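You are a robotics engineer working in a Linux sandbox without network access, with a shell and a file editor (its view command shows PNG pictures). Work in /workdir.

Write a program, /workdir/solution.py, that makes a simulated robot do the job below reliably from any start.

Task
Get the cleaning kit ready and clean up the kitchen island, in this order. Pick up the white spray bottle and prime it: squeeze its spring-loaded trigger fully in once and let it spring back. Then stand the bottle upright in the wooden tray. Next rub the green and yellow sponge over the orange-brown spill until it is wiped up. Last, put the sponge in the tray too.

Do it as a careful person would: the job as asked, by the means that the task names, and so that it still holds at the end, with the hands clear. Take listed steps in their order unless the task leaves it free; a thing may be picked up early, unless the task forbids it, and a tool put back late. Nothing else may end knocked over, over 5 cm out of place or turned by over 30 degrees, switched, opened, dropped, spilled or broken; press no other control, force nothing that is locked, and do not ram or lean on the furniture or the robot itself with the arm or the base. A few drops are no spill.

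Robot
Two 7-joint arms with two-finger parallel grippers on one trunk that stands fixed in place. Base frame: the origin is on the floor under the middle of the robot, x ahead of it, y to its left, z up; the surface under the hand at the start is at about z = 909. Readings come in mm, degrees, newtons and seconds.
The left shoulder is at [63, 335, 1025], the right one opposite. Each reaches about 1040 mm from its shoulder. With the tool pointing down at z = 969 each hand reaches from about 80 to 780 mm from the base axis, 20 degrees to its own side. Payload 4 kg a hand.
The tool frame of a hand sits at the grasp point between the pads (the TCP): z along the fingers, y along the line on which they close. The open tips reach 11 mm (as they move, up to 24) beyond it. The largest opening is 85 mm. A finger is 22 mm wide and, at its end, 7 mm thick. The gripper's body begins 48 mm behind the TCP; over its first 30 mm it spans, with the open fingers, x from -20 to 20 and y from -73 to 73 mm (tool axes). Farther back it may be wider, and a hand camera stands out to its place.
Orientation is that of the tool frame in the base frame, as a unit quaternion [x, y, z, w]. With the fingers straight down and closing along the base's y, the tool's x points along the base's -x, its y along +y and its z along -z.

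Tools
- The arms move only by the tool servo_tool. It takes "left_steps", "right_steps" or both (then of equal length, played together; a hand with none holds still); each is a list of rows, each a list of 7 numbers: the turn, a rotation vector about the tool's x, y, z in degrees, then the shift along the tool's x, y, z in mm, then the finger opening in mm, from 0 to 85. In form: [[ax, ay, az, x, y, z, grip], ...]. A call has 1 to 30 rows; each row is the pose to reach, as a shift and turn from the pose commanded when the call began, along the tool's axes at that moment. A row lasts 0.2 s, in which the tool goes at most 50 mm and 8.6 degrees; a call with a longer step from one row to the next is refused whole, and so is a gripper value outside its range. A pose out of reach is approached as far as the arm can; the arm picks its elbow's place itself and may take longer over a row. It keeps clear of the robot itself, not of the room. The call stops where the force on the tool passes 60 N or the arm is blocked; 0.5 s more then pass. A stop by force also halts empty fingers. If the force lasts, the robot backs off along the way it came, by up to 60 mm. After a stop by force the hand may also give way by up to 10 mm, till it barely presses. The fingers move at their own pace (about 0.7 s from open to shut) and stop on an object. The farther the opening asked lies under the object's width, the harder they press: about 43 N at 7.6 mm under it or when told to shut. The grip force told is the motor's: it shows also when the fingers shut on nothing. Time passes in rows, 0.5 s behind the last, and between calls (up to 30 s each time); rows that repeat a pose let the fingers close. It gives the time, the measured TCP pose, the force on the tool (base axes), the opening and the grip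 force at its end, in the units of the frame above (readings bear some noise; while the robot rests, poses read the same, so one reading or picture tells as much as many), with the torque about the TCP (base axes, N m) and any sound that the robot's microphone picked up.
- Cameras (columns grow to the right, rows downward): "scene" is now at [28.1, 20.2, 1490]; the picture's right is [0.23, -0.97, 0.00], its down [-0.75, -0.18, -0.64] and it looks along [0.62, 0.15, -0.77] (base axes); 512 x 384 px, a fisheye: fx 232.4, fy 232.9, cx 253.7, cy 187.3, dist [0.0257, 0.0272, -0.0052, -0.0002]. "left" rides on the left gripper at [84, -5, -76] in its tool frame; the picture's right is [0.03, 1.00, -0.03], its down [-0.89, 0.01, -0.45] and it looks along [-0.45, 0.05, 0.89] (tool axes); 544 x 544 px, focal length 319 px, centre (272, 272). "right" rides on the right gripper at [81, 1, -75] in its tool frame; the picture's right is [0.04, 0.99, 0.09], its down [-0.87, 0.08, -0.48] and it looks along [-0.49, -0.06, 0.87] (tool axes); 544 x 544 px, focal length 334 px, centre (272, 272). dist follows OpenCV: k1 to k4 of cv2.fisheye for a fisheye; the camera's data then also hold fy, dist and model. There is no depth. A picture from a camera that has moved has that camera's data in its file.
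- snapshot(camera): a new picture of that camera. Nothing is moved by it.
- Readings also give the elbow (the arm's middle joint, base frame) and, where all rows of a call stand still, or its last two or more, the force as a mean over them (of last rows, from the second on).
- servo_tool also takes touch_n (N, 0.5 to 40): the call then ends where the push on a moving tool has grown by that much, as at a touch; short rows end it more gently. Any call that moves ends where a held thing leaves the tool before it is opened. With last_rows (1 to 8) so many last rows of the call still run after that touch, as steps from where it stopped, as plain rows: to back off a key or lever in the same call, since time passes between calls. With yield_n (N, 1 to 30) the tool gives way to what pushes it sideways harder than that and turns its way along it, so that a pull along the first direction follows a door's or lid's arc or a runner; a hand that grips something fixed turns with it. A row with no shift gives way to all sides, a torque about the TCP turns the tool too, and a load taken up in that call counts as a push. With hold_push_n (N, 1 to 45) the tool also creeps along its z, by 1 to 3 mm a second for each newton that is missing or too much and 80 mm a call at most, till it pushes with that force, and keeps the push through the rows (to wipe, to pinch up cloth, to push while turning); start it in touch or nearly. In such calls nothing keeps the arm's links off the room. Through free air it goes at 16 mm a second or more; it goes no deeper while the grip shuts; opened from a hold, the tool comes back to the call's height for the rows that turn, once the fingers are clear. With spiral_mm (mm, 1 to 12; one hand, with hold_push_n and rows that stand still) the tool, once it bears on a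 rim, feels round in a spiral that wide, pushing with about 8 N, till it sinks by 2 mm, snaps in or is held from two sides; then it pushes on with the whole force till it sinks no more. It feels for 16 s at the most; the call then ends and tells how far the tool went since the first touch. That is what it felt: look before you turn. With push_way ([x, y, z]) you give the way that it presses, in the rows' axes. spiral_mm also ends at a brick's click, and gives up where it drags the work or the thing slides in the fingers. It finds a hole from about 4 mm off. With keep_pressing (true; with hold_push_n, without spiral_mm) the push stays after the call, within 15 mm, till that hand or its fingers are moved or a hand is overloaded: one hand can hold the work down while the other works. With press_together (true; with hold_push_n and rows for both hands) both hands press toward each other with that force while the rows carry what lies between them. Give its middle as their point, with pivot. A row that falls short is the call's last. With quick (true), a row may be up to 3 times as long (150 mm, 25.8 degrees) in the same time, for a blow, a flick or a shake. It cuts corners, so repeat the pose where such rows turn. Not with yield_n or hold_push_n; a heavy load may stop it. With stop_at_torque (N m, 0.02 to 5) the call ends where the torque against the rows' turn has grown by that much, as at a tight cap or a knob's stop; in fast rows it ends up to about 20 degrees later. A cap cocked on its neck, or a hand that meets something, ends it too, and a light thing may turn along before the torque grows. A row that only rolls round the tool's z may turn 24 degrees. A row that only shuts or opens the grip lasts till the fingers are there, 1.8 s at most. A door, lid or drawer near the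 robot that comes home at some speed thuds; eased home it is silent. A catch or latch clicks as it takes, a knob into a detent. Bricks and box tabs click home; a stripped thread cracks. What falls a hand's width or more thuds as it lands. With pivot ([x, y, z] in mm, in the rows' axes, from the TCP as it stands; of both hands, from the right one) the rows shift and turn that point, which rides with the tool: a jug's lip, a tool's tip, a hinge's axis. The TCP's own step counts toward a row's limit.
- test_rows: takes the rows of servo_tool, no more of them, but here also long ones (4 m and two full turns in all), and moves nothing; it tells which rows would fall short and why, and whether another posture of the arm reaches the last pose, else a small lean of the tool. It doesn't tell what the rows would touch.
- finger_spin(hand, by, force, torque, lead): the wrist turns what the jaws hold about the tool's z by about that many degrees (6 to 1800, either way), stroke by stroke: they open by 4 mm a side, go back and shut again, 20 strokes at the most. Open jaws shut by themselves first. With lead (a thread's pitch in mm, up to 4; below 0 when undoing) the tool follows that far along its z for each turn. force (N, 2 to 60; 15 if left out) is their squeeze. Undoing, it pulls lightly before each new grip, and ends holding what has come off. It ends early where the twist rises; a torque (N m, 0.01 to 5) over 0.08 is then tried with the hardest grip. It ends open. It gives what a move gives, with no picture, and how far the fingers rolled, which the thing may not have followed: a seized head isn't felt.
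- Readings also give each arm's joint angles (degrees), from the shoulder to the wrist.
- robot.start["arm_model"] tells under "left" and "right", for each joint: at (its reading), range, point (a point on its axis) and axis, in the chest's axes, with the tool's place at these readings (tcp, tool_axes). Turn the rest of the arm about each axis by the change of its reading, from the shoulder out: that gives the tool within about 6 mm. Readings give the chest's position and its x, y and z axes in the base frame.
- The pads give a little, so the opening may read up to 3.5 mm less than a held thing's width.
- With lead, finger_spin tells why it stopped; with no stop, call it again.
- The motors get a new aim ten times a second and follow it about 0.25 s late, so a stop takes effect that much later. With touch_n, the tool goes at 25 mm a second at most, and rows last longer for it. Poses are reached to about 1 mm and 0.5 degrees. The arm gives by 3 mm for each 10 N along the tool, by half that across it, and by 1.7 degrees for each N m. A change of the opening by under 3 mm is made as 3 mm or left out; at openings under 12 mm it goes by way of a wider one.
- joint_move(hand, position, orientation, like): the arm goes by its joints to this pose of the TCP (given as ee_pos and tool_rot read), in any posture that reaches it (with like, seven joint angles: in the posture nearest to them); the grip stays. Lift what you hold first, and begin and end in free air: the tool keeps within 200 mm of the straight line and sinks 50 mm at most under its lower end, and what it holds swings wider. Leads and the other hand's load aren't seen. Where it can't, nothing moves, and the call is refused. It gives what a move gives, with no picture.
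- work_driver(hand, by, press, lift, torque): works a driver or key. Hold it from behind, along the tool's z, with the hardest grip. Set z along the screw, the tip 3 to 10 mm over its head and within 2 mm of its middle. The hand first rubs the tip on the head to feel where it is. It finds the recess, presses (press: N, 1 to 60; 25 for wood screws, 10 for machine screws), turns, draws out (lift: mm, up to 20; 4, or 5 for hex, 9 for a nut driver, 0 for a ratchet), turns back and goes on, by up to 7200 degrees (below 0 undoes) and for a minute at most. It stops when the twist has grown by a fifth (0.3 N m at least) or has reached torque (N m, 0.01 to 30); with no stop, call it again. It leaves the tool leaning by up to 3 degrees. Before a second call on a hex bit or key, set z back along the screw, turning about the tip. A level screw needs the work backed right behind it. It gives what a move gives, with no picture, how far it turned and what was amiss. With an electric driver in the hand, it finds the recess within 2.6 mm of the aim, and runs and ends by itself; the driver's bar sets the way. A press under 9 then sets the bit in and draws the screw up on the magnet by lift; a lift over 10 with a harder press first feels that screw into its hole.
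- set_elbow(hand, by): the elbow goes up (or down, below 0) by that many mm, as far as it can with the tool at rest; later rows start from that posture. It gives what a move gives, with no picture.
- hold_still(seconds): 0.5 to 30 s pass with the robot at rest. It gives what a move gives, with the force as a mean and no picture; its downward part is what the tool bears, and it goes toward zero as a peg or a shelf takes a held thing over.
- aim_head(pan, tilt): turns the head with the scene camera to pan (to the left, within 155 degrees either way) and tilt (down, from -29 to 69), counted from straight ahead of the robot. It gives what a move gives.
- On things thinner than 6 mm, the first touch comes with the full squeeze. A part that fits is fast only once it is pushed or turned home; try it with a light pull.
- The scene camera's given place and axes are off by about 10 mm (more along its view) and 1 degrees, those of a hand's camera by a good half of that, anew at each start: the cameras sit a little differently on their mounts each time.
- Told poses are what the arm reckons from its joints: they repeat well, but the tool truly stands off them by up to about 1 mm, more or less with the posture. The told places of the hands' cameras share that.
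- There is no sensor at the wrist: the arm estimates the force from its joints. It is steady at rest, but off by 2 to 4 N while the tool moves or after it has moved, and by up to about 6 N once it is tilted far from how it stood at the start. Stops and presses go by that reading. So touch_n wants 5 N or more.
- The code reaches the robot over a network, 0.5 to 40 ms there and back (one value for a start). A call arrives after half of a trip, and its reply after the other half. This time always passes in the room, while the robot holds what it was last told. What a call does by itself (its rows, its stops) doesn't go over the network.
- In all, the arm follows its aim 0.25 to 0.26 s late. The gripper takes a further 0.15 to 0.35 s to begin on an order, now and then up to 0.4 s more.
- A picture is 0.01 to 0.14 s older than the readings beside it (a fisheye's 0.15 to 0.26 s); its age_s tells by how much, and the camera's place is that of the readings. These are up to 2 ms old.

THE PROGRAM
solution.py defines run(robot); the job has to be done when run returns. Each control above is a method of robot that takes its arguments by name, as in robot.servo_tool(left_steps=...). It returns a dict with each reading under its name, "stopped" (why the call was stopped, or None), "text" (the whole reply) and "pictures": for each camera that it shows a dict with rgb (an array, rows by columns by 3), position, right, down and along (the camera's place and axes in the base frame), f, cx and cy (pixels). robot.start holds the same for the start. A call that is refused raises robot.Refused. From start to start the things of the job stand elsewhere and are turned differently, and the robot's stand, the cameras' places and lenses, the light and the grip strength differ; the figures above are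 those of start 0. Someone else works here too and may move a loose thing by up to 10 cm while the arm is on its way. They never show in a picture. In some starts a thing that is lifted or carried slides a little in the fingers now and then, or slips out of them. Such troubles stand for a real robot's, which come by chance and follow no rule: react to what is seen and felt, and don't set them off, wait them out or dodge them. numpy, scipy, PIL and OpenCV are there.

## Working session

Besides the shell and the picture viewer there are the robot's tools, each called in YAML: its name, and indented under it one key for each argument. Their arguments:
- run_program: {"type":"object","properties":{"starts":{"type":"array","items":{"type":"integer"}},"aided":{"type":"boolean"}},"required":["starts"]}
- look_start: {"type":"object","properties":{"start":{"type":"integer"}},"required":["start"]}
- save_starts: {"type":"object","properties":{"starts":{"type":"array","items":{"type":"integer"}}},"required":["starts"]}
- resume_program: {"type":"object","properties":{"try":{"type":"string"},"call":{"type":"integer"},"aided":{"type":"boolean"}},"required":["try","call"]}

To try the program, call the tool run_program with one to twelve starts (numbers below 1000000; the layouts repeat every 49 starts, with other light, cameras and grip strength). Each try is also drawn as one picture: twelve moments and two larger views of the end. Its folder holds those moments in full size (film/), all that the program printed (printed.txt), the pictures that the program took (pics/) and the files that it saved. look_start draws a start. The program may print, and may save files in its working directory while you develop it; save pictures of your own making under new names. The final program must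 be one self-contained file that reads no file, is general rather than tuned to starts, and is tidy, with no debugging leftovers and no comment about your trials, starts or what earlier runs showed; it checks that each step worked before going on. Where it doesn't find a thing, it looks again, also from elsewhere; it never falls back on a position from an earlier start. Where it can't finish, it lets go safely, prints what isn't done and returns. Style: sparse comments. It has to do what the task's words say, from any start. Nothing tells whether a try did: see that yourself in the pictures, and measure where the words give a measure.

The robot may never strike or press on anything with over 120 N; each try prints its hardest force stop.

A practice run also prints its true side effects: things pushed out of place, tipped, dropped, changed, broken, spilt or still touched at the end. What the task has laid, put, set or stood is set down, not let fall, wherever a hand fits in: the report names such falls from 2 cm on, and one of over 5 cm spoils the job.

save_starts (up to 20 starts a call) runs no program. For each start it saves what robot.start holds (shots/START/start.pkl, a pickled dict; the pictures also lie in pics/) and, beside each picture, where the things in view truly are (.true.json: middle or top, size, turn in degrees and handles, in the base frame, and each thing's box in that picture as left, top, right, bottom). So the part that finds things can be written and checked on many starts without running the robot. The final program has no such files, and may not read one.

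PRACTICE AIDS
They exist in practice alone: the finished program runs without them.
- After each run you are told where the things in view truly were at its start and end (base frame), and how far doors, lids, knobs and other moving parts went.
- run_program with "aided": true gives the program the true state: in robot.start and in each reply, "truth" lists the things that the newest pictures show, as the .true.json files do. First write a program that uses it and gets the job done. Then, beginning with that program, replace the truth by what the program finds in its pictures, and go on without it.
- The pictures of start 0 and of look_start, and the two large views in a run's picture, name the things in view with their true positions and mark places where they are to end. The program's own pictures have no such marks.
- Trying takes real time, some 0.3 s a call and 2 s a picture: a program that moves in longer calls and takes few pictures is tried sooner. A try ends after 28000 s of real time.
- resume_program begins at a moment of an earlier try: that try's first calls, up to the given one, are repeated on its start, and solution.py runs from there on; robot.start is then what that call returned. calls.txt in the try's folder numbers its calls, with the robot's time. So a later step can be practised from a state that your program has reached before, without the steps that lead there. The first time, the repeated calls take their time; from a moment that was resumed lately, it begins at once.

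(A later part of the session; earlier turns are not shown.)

View /workdir/dev/m.png

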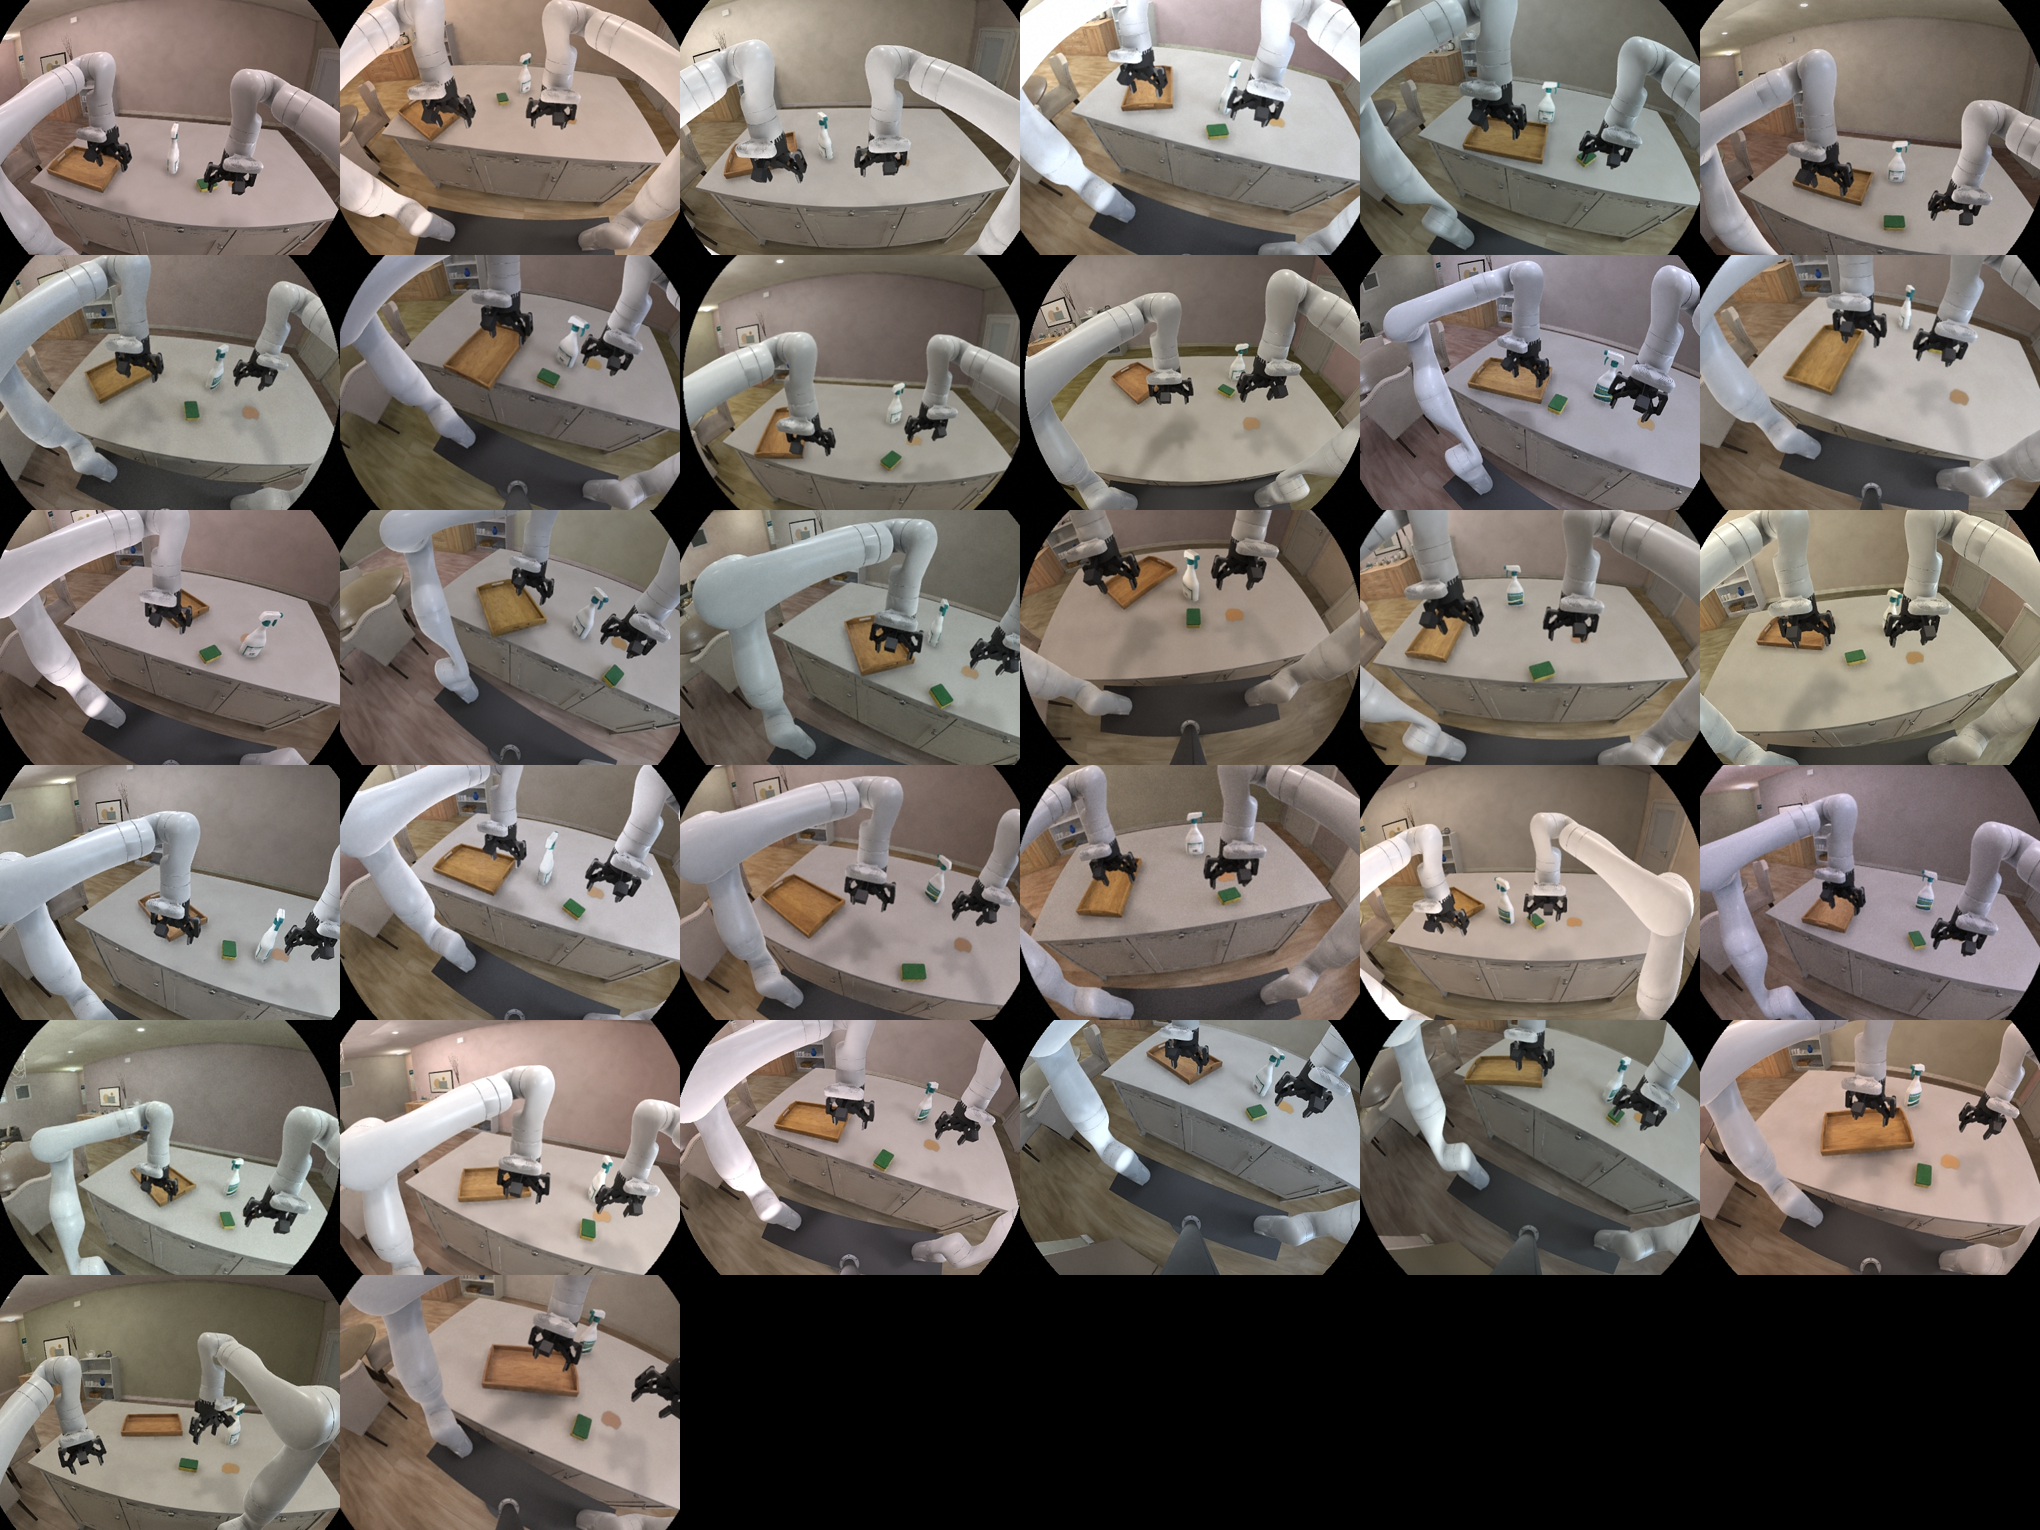

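```bash
cd /workdir && cat > dev/probe_lib.py <<'E'
import numpy as np, pickle, time
from scipy.spatial.transform import Rotation as Rot
def unit(v):
    v=np.asarray(v,float); return v/np.linalg.norm(v)
def frame(z,xhint):
    z=unit(z); x=unit(np.asarray(xhint,float)-z*np.dot(xhint,z)); return np.column_stack([x,np.cross(z,x),z])
class P:
    def __init__(s,robot):
        s.r=robot; s.s=dict(robot.start); s.grip={'left':85,'right':85}; s.shots=[]
        s.mount={}
        for h in s.grip:
            p,R=s.pose(h); c=robot.start['pictures'][h]
            s.mount[h]=(R.T@(c['position']-p),R.T@np.column_stack([c['right'],c['down'],c['along']]))
    def up(s,o):
        s.s.update(o); return o
    def pose(s,h): return np.array(s.s[h+'_ee_pos']),Rot.from_quat(s.s[h+'_tool_rot']).as_matrix()
    def move(s,h,p,R=None,grip=None,step=40,**kw):
        p0,R0=s.pose(h); R=R0 if R is None else R
        if grip is not None: s.grip[h]=grip
        d=R0.T@(np.asarray(p)-p0); w=Rot.from_matrix(R0.T@R).as_rotvec(degrees=True)
        n=int(min(30,max(1,np.ceil(np.linalg.norm(d)/step),np.ceil(np.linalg.norm(w)/8))))
        o=s.up(s.r.servo_tool(**{h+'_steps':[[*map(float,w*k/n),*map(float,d*k/n),s.grip[h]] for k in range(1,n+1)]},**kw))
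        print('move',h,np.round(p),'err',np.round(s.pose(h)[0]-p,1),o['stopped'],s.s[h+'_joint angles'],list(o.get('pictures',{})))
        return o
    def jm(s,h,p,R,like=None):
        kw={} if like is None else {'like':list(map(float,like))}
        try: o=s.up(s.r.joint_move(hand=h,position=list(map(float,p)),orientation=list(map(float,Rot.from_matrix(R).as_quat())),**kw))
        except s.r.Refused as e:
            print('refused',e); return None
        print('jm',h,np.round(p),'err',np.round(s.pose(h)[0]-p,1),o['stopped'],s.s[h+'_joint angles'],s.s[h+'_elbow'],o['t'])
        return o
    def snap(s,c,tag=''):
        o=s.r.snapshot(camera=c); d=dict(o['pictures'][c]); d['truth']=o.get('truth'); d['cam']=c; d['tag']=tag
        d['state']={k:v for k,v in s.s.items() if k not in('pictures','arm_model','truth','text')}
        s.shots.append(d); return o
    def campose(s,h,eye,target,up=(0,0,1)):
        a=unit(np.asarray(target,float)-eye); r=unit(np.cross(a,up)); C=np.column_stack([r,np.cross(a,r),a])
        t,M=s.mount[h]; R=C@M.T; return np.asarray(eye)-R@t,Rot.from_matrix(R).as_matrix()
    def save(s): pickle.dump(s.shots,open('shots.pkl','wb'))
E
cat dev/probe_lib.py > solution.py; cat >> solution.py <<'E'
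def run(robot):
    b=P(robot)
    T={t['name']:t for t in robot.start['truth']} if isinstance(robot.start['truth'],list) else None
    print(type(robot.start['truth']), [a for a in dir(robot) if not a.startswith('_')])
    c=np.array(T['spray bottle']['centre']); z0=T['spray bottle']['foot_top_z'][0]
    o=b.move('left',[250,600,1250]); print(o['text']); print(o.keys())
    b.move('right',[250,-600,1250])
    o=b.up(robot.aim_head(pan=0,tilt=45)); print(o['text'], o['pictures'].keys())
    o=b.snap('scene'); print(o['text'],o.keys())
    for h,azs in (('left',(-90,-61,-30,0,29)),('right',(0,29,60,90,119))):
        for az in azs:
            a=np.radians(az); d=np.array([np.cos(a),np.sin(a),0])
            tg=np.array([c[0],c[1],z0+150])
            p,R=b.campose(h,tg-d*230+[0,0,90],tg)
            if az==azs[0]: b.jm(h,p,R)
            else: b.move(h,p,R)
            b.snap(h,f'az{az}')
        b.snap('scene')
        if h=='left':
            b.move('left',[330,350,1150],frame([1,-0.5,0],[0,0,1]))
    b.snap('left')
    b.save()
E
```

```text
(no output)
```

run_program:
  starts: [35]
  aided: true

```text
start 35: the program ran to its end; ended at 40 s after 28 calls; force stops 0; side effects: sponge was laid on the spill, not wiped over it; picture: runs/004_start35/film.png
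truly, at the start (base frame, mm): spray bottle middle [592.0, -51.0, 1051.0], turned 29.0 degrees; spray bottle trigger middle [560.0, -69.0, 1142.0], turned to -0.0 degrees (shut 0.0, open 20.0); serving tray top [785.0, 275.0, 926.0], turned 136.0 degrees; sponge middle [430.0, -51.0, 933.0]
truly, at the end (base frame, mm): spray bottle middle [592.0, -51.0, 1051.0], turned 29.0 degrees; spray bottle trigger middle [560.0, -69.0, 1142.0], turned to -0.0 degrees (shut 0.0, open 20.0); serving tray top [785.0, 275.0, 926.0], turned 136.0 degrees; sponge middle [430.0, -51.0, 933.0]; wooden tray middle [785.0, 275.0, 942.0], turned 136.0 degrees
truly, parts that move: spray bottle trigger turns from 0 (shut) to 20 (open) degrees: -0 at the start, -0 to -0 on the way, -0 at the end
ead pan, tilt', 'truth', 'pictures'])
move right [ 250 -600 1250] err [ 23.6 113.3 -13.7] None [68.9, -28.3, 55.2, 76.9, 25.9, 117.5, 175.5] []
t: 6.5
left_ee_pos: [275.3, 473.0, 1242.7]
left_tool_rot: [0.001, 1.0, 0.0, 0.0]
left_contact_force: [0.0, -0.4, -0.6]
left_ft_torque: [0.23, -0.08, -0.03]
left_grip_width: 85.2
left_gripper_force: 0.1
left_joint angles: [67.8, -26.2, 54.7, 76.2, 24.0, 117.5, 175.6]
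left_elbow: [-1.0, 501.0, 1405.0]
right_ee_pos: [273.6, -485.9, 1236.4]
right_tool_rot: [0.0, 1.0, 0.0, 0.0]
right_contact_force: [-0.3, 1.2, 2.0]
right_ft_torque: [-0.29, 0.02, 0.05]
right_grip_width: 85.2
right_gripper_force: 0.0
right_joint angles: [68.7, -28.2, 55.1, 77.0, 25.9, 117.5, 175.5]
right_elbow: [-3.1, -513.9, 1398.0]
chest position: [0.0, 0.2, 1024.7]
chest axes: [[1.0, 0.0, 0.0], [0.0, 1.0, 0.0], [0.0, 0.0, 1.0]]
head pan, tilt: [0.0, 45.0] dict_keys([])
taken dict_keys(['stopped', 'text', 'taken', 'truth', 'pictures'])
refused it found no way there; nothing moved
move left [ 527.   81. 1089.] err [-22.   35.9  14. ] None [117.6, -80.0, 85.6, 128.5, -83.8, 4.5, 174.6] []
move left [ 468.   29. 1089.] err [24.4 56.5  9.3] None [131.6, -92.9, 75.3, 144.9, -15.5, -44.0, 109.3] []
move left [ 445.  -43. 1089.] err [ 48.2 129.    9.8] stopped in row 1 (left hand): the arm was blocked (upper arm on something outside); the commanded pose is now the measured one [132.9, -95.7, 71.8, 144.9, -20.8, -46.0, 116.0] []
move left [ 460. -116. 1089.] err [ 34.3 204.4  12.4] stopped in row 1 (left hand): the arm was blocked (upper arm on something outside); the commanded pose is now the measured one [131.6, -92.6, 73.4, 144.8, -18.5, -44.9, 113.1] []
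move left [ 330  350 1150] err [ 164.2 -259.1  -46.7] stopped in row 1 (left hand): the arm was blocked (upper arm on something outside); the commanded pose is now the measured one [132.7, -95.8, 69.3, 144.9, -24.6, -47.2, 120.4] []
jm right [ 441.  -63. 1080.] err [ 0.  -0.2 -0.3] None [65.2, 35.6, -12.9, 137.2, 104.8, 99.0, -164.8] [167.2, -111.1, 1368.0] 36.9
move right [ 466. -135. 1080.] err [-19.9  56.7  -0.3] None [58.4, 35.3, -16.0, 145.1, 114.3, 101.7, -170.0] []
move right [ 527. -188. 1080.] err [-80.9 109.3  -0.3] None [58.5, 35.4, -15.9, 145.0, 114.2, 101.8, -169.9] []
move right [ 604. -202. 1080.] err [-157.8  123.3   -0.2] None [58.5, 35.3, -15.9, 145.0, 114.2, 101.8, -169.9] []
move right [ 676. -177. 1080.] err [-227.4   97.9    0. ] None [47.4, 38.2, -30.6, 144.8, 114.9, 109.9, -165.7] []
```

```bash
cd /workdir; ls runs/004_start35 runs/004_start35/pics; head -30 runs/004_start35/printed.txt | cut -c1-600; cat runs/004_start35/calls.txt | cut -c1-150 | head -12
```

```text
runs/004_start35:
calls.txt
film
film.png
pics
printed.txt
shots.pkl
solution.py

runs/004_start35/pics:
000_left.json
000_left.png
000_right.json
000_right.png
000_scene.json
000_scene.png
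005_scene.json
005_scene.png
007_left.json
007_left.png
009_left.json
009_left.png
012_left.json
012_left.png
014_left.json
014_left.png
016_left.json
016_left.png
017_scene.json
017_scene.png
021_right.json
021_right.png
023_right.json
023_right.png
025_right.json
025_right.png
027_right.json
027_right.png
029_right.json
029_right.png
030_scene.json
030_scene.png
031_left.json
031_left.png
<class 'list'> ['Refused', 'start']
move left [ 250  600 1250] err [  25.3 -126.6   -7.5] None [67.9, -26.4, 54.8, 76.1, 23.9, 117.6, 175.5] []
t: 2.6
left_ee_pos: [275.3, 473.4, 1242.5]
left_tool_rot: [0.001, 1.0, -0.003, 0.0]
left_contact_force: [0.2, -0.5, -2.2]
left_ft_torque: [0.17, 0.04, -0.01]
left_grip_width: 85.2
left_gripper_force: 0.1
left_joint angles: [67.9, -26.4, 54.8, 76.1, 23.9, 117.6, 175.5]
left_elbow: [-1.1, 502.1, 1404.2]
left hand out of reach, approached as far as the arm can: row 8 (row 8: joint 6, 7 at its end (1 is at the shoulder); short by 11.0 mm and 0.0 degrees)
right_ee_pos: [339.8, -161.1, 1202.3]
right_tool_rot: [0.0, 1.0, 0.001, 0.0]
right_contact_force: [0.7, 0.7, 1.7]
right_ft_torque: [-0.12, 0.2, -0.02]
right_grip_width: 85.2
right_gripper_force: 0.0
right_joint angles: [30.5, 2.6, -0.4, 75.2, 0.0, 102.2, 149.1]
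right_elbow: [78.9, -324.9, 1444.9]
left joints allow a turn about the tool's z of: [0.0, -360.0]
chest position: [0.0, 0.2, 1024.7]
chest axes: [[1.0, 0.0, 0.0], [0.0, 1.0, 0.0], [0.0, 0.0, 1.0]]
head pan, tilt: [-4.1, 58.6]
dict_keys(['stopped', 'text', 't', 'left_ee_pos', 'left_tool_rot', 'left_contact_force', 'left_ft_torque', 'left_grip_width', 'left_gripper_force', 'left_joint angles', 'left_elbow', 'left hand out of reach, approached as far as the arm can', 'right_ee_pos', 'right_tool_rot', 'right_contact_force', 'right_ft_torque', 'right_grip_width', 'right_gripper_force', 'right_joint angles', 'right_elbow', "left joints allow a turn about the tool's z of", 'chest position', 'chest axes', 'head pan, tilt', 'truth', 'pictures'])
move right [ 250 -600 1250] err [ 23.6 113.3 -13.7] None [68.9, -28.3, 55.2, 76.9, 25.9, 117.5, 175.5] []
t: 6.5
left_ee_pos: [275.3, 473.0, 1242.7]
left_tool_rot: [0.001, 1.0, 0.0, 0.0]
left_contact_force: [0.0, -0.4, -0.6]
1 2.6 s servo_tool
2 5.3 s servo_tool
3 6.5 s aim_head
4 6.5 s snapshot
5 6.6 s snapshot
6 11.1 s servo_tool
7 11.2 s snapshot
8 15.6 s servo_tool
9 15.6 s snapshot
10 16.6 s servo_tool
11 16.6 s snapshot
12 18.2 s servo_tool
```

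View /workdir/runs/004_start35/film.png

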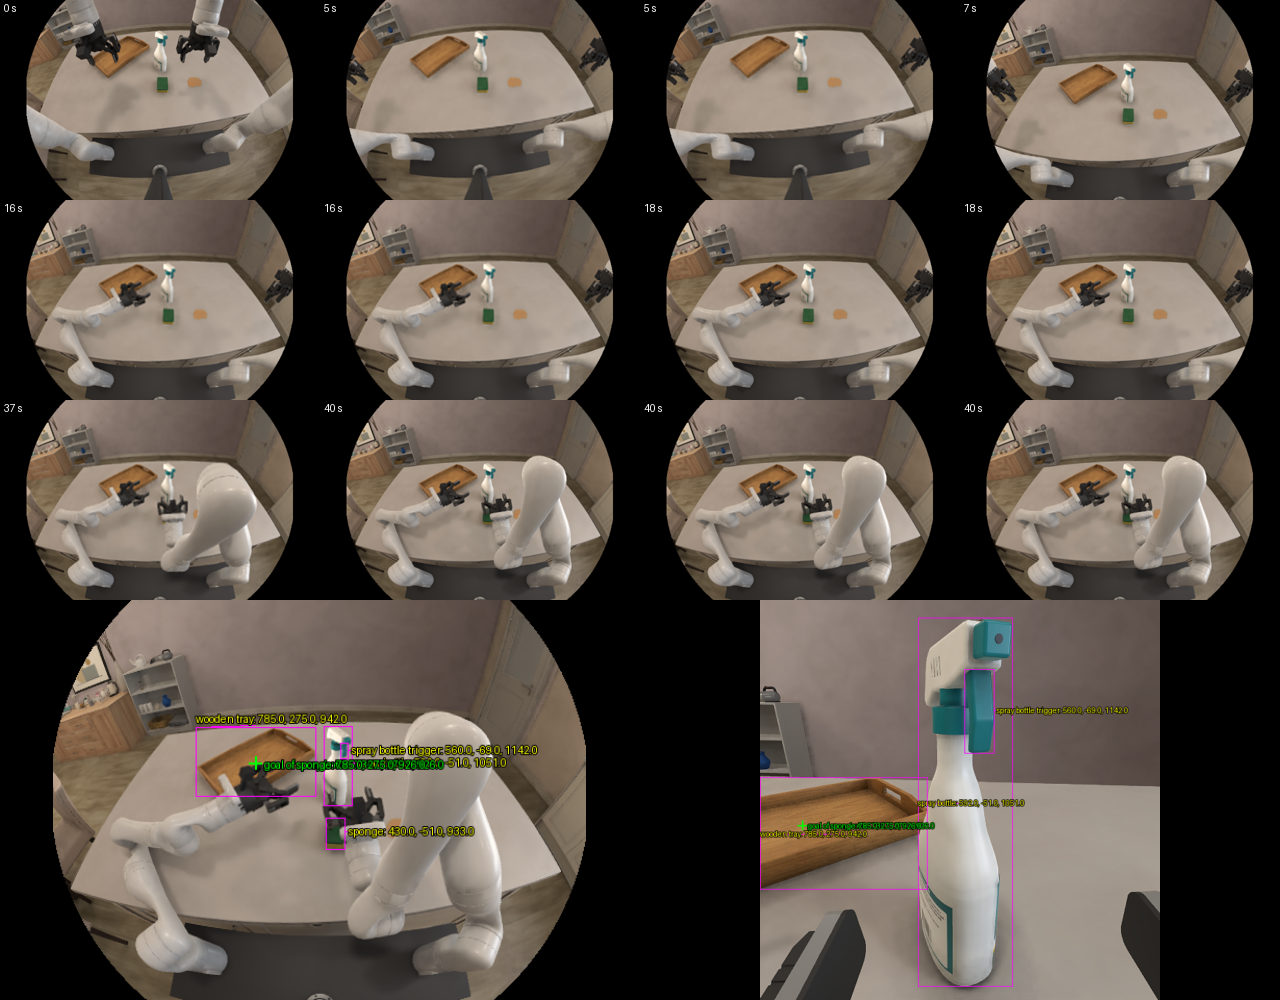

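```bash
cd /workdir && cat > dev/mont.py <<'E'
import sys
from PIL import Image
def mont(ims,out,cols=3,scale=1.0):
    ims=[Image.open(i) if isinstance(i,str) else (i if isinstance(i,Image.Image) else Image.fromarray(i)) for i in ims]
    if scale!=1: ims=[i.resize((int(i.width*scale),int(i.height*scale)),Image.LANCZOS) for i in ims]
    w=max(i.width for i in ims);h=max(i.height for i in ims);cols=min(cols,len(ims))
    W=Image.new('RGB',(w*cols,h*((len(ims)+cols-1)//cols)))
    for k,i in enumerate(ims): W.paste(i,(k%cols*w,k//cols*h))
    W.save(out)
if __name__=='__main__': mont(sys.argv[3:],'dev/m.png',int(sys.argv[1]),float(sys.argv[2]))
E
cd /workdir; python3 dev/mont.py 3 1 runs/004_start35/pics/{007_left,009_left,031_left}.png
```

```text
(no output)
```

View /workdir/dev/m.png

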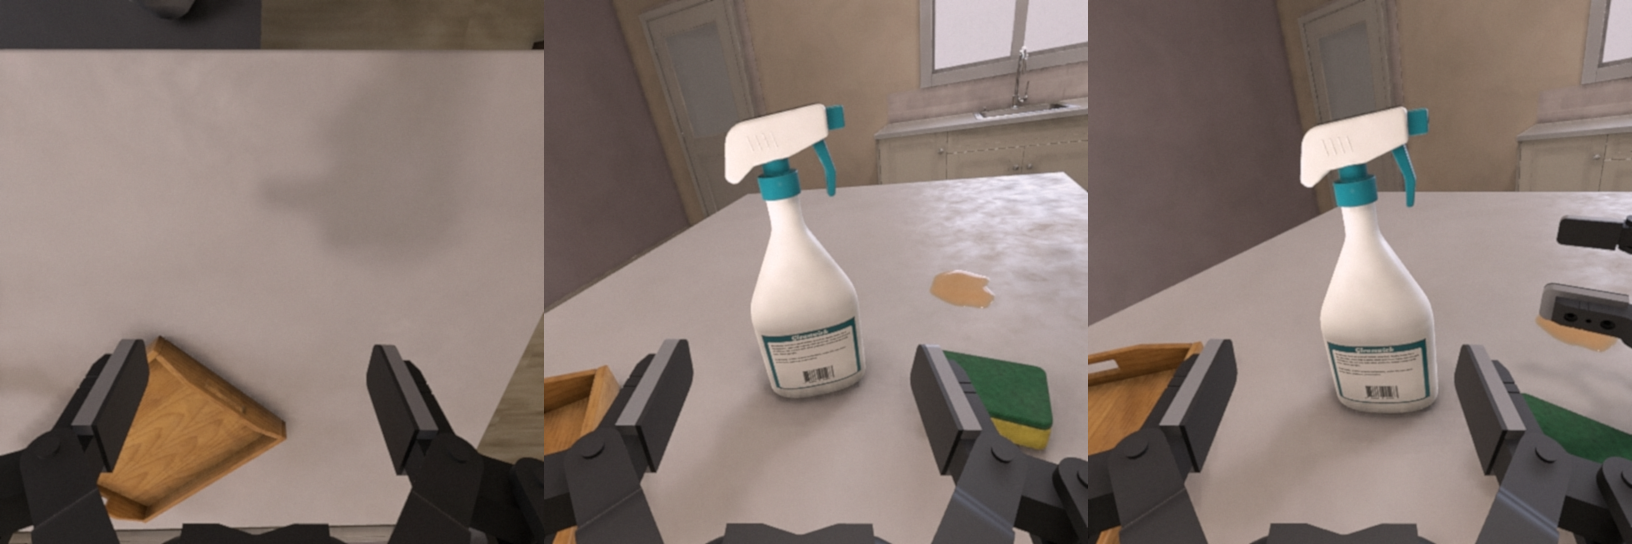

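```bash
cd /workdir && cat > dev/rect.py <<'E'
import pickle,numpy as np,cv2,sys
sys.path.insert(0,'dev')
from mont import mont
S=pickle.load(open('runs/004_start35/shots.pkl','rb'))
def rect(s,o,u,v,sc=4):
    X,Z=np.meshgrid(np.arange(-80,80,1/sc),np.arange(285,-15,-1/sc))
    P=o+X[...,None]*u+Z[...,None]*v-s['position']
    d=P@s['along'];U=P@s['right']/d*s['f']+s['cx']-.5;V=P@s['down']/d*s['f']+s['cy']-.5
    im=cv2.remap(s['rgb'],U.astype('f4'),V.astype('f4'),cv2.INTER_CUBIC)
    ov=im.copy()
    for x in range(-80,80,10):
        cv2.line(ov,((x+80)*sc,0),((x+80)*sc,9999),(255,0,0) if x==0 else (0,0,255),1)
        if x%20==0: cv2.putText(im,str(x),((x+80)*sc,12),0,.4,(255,255,0)); cv2.putText(ov,str(x),((x+80)*sc,12),0,.4,(255,255,0))
    for z in range(0,285,10):
        cv2.line(ov,(0,(285-z)*sc),(9999,(285-z)*sc),(0,0,255),1)
        for I in(im,ov): cv2.putText(I,str(z),(0,(285-z)*sc),0,.4,(255,255,0))
    return cv2.addWeighted(im,.7,ov,.3,0)
a=np.radians(29);o=np.array([592,-51,916.3]);ex=np.array([np.cos(a),np.sin(a),0]);ey=np.array([-np.sin(a),np.cos(a),0]);ez=np.array([0,0,1.])
for s in S: d=s['position']-o; print(s['cam'],s['tag'],np.round([d@ex,d@ey,d[2]]))
r=[s for s in S if s['cam']=='right'][1]
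mont([rect(S[-1],o,ex,ez),rect(r,o,ey,ez)],'dev/m.png')
E
python3 dev/rect.py
```

```text
scene  [-462.  314.  582.]
left az-90 [-89. 651. 400.]
left az-61 [ -2. 267. 260.]
left az-30 [-44. 245. 252.]
left az0 [-45. 244. 253.]
left az29 [-45. 245. 256.]
scene  [-462.  314.  582.]
right az0 [-202.  111.  239.]
right az29 [-209.   89.  239.]
right az60 [-208.   89.  239.]
right az90 [-209.   89.  239.]
right az119 [-208.   87.  240.]
scene  [-462.  314.  582.]
left  [-45. 247. 257.]
```

View /workdir/dev/m.png

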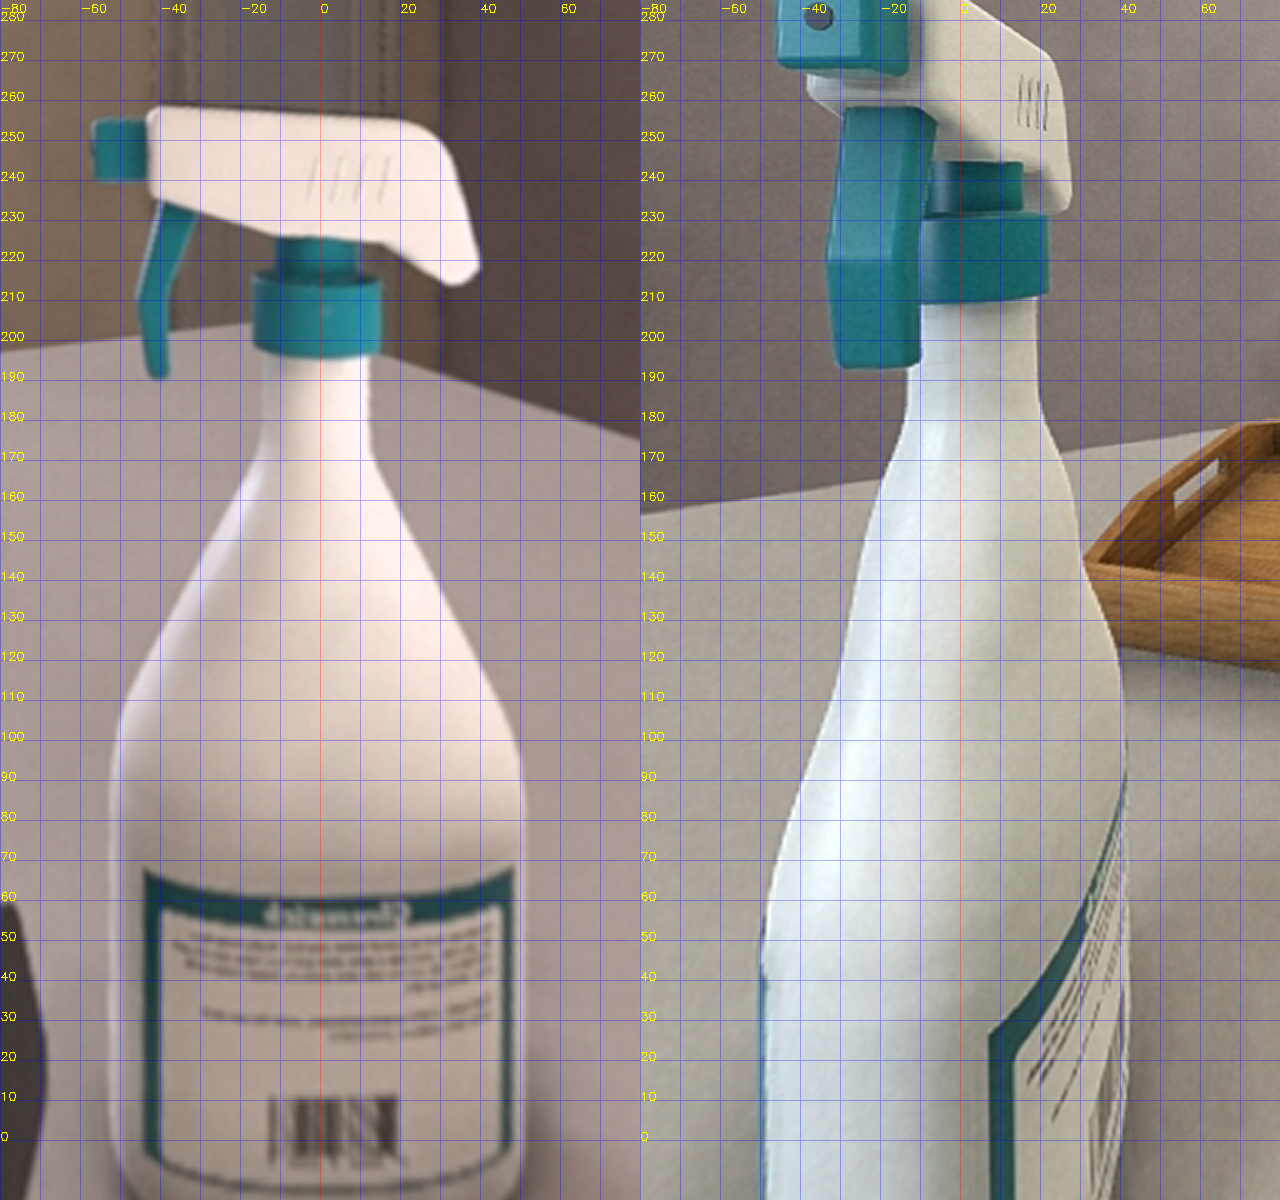

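```bash
cd /workdir && cat > dev/fing0.py <<'E'
import pickle,numpy as np,cv2,sys,itertools
sys.path.insert(0,'dev')
from mont import mont
from scipy.spatial.transform import Rotation as Rot
out=[]
for i,h in((35,'left'),(35,'right'),(8,'right')):
    d=pickle.load(open(f'shots/{i}/start.pkl','rb'));s=d['pictures'][h]
    p=np.array(d[h+'_ee_pos']);R=Rot.from_quat(d[h+'_tool_rot']).as_matrix()
    im=cv2.resize((255*(s['rgb']/255)**.6).astype('u1'),None,fx=3,fy=3,interpolation=cv2.INTER_CUBIC)
    for sg in(1,-1):
        for c in itertools.product((-11,11),(42.6*sg,49.6*sg),(11,-26.5)):
            P=p+R@c-s['position'];u=np.array([P@s['right'],P@s['down']])/(P@s['along'])*s['f']+272
            cv2.circle(im,tuple(int(x) for x in u*3),3,(255,0,0),-1)
    out.append(im[900:1632])
mont(out[:2],'dev/m.png',1)
E
python3 dev/fing0.py; python3 - <<'E'
import json,glob,numpy as np
for i in range(0,49,4):
    for t in json.load(open(f'/workdir/shots/{i}/pics/000_scene.true.json'))['things']:
        if t['name']=='sponge':
            c=np.array(t['corners']);print(i,np.round(np.linalg.norm((c-np.roll(c,1,0))[:,:2],axis=1)),c[:,2],t['top_z'])
E
```

```text
0 [90. 60. 90. 59.] [938. 912. 912. 912.] 940.0
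4 [59. 89. 60. 89.] [907. 907. 921. 933.] 936.0
8 [60. 90. 60. 89.] [912. 912. 912. 925.] 940.0
12 [89. 60. 89. 60.] [931. 905. 905. 905.] 933.0
16 [60. 90. 59. 90.] [934. 946. 920. 920.] 949.0
20 [60. 89. 60. 89.] [920. 920. 920. 934.] 949.0
24 [60. 89. 60. 89.] [909. 923. 909. 909.] 938.0
28 [59. 90. 60. 89.] [922. 935. 922. 922.] 950.0
32 [60. 90. 61. 89.] [908. 908. 908. 934.] 936.0
36 [60. 89. 60. 90.] [913. 913. 913. 927.] 942.0
40 [60. 89. 61. 89.] [908. 922. 908. 908.] 937.0
44 [90. 60. 90. 60.] [922. 908. 908. 908.] 937.0
48 [59. 89. 60. 90.] [912. 912. 912. 926.] 941.0
```

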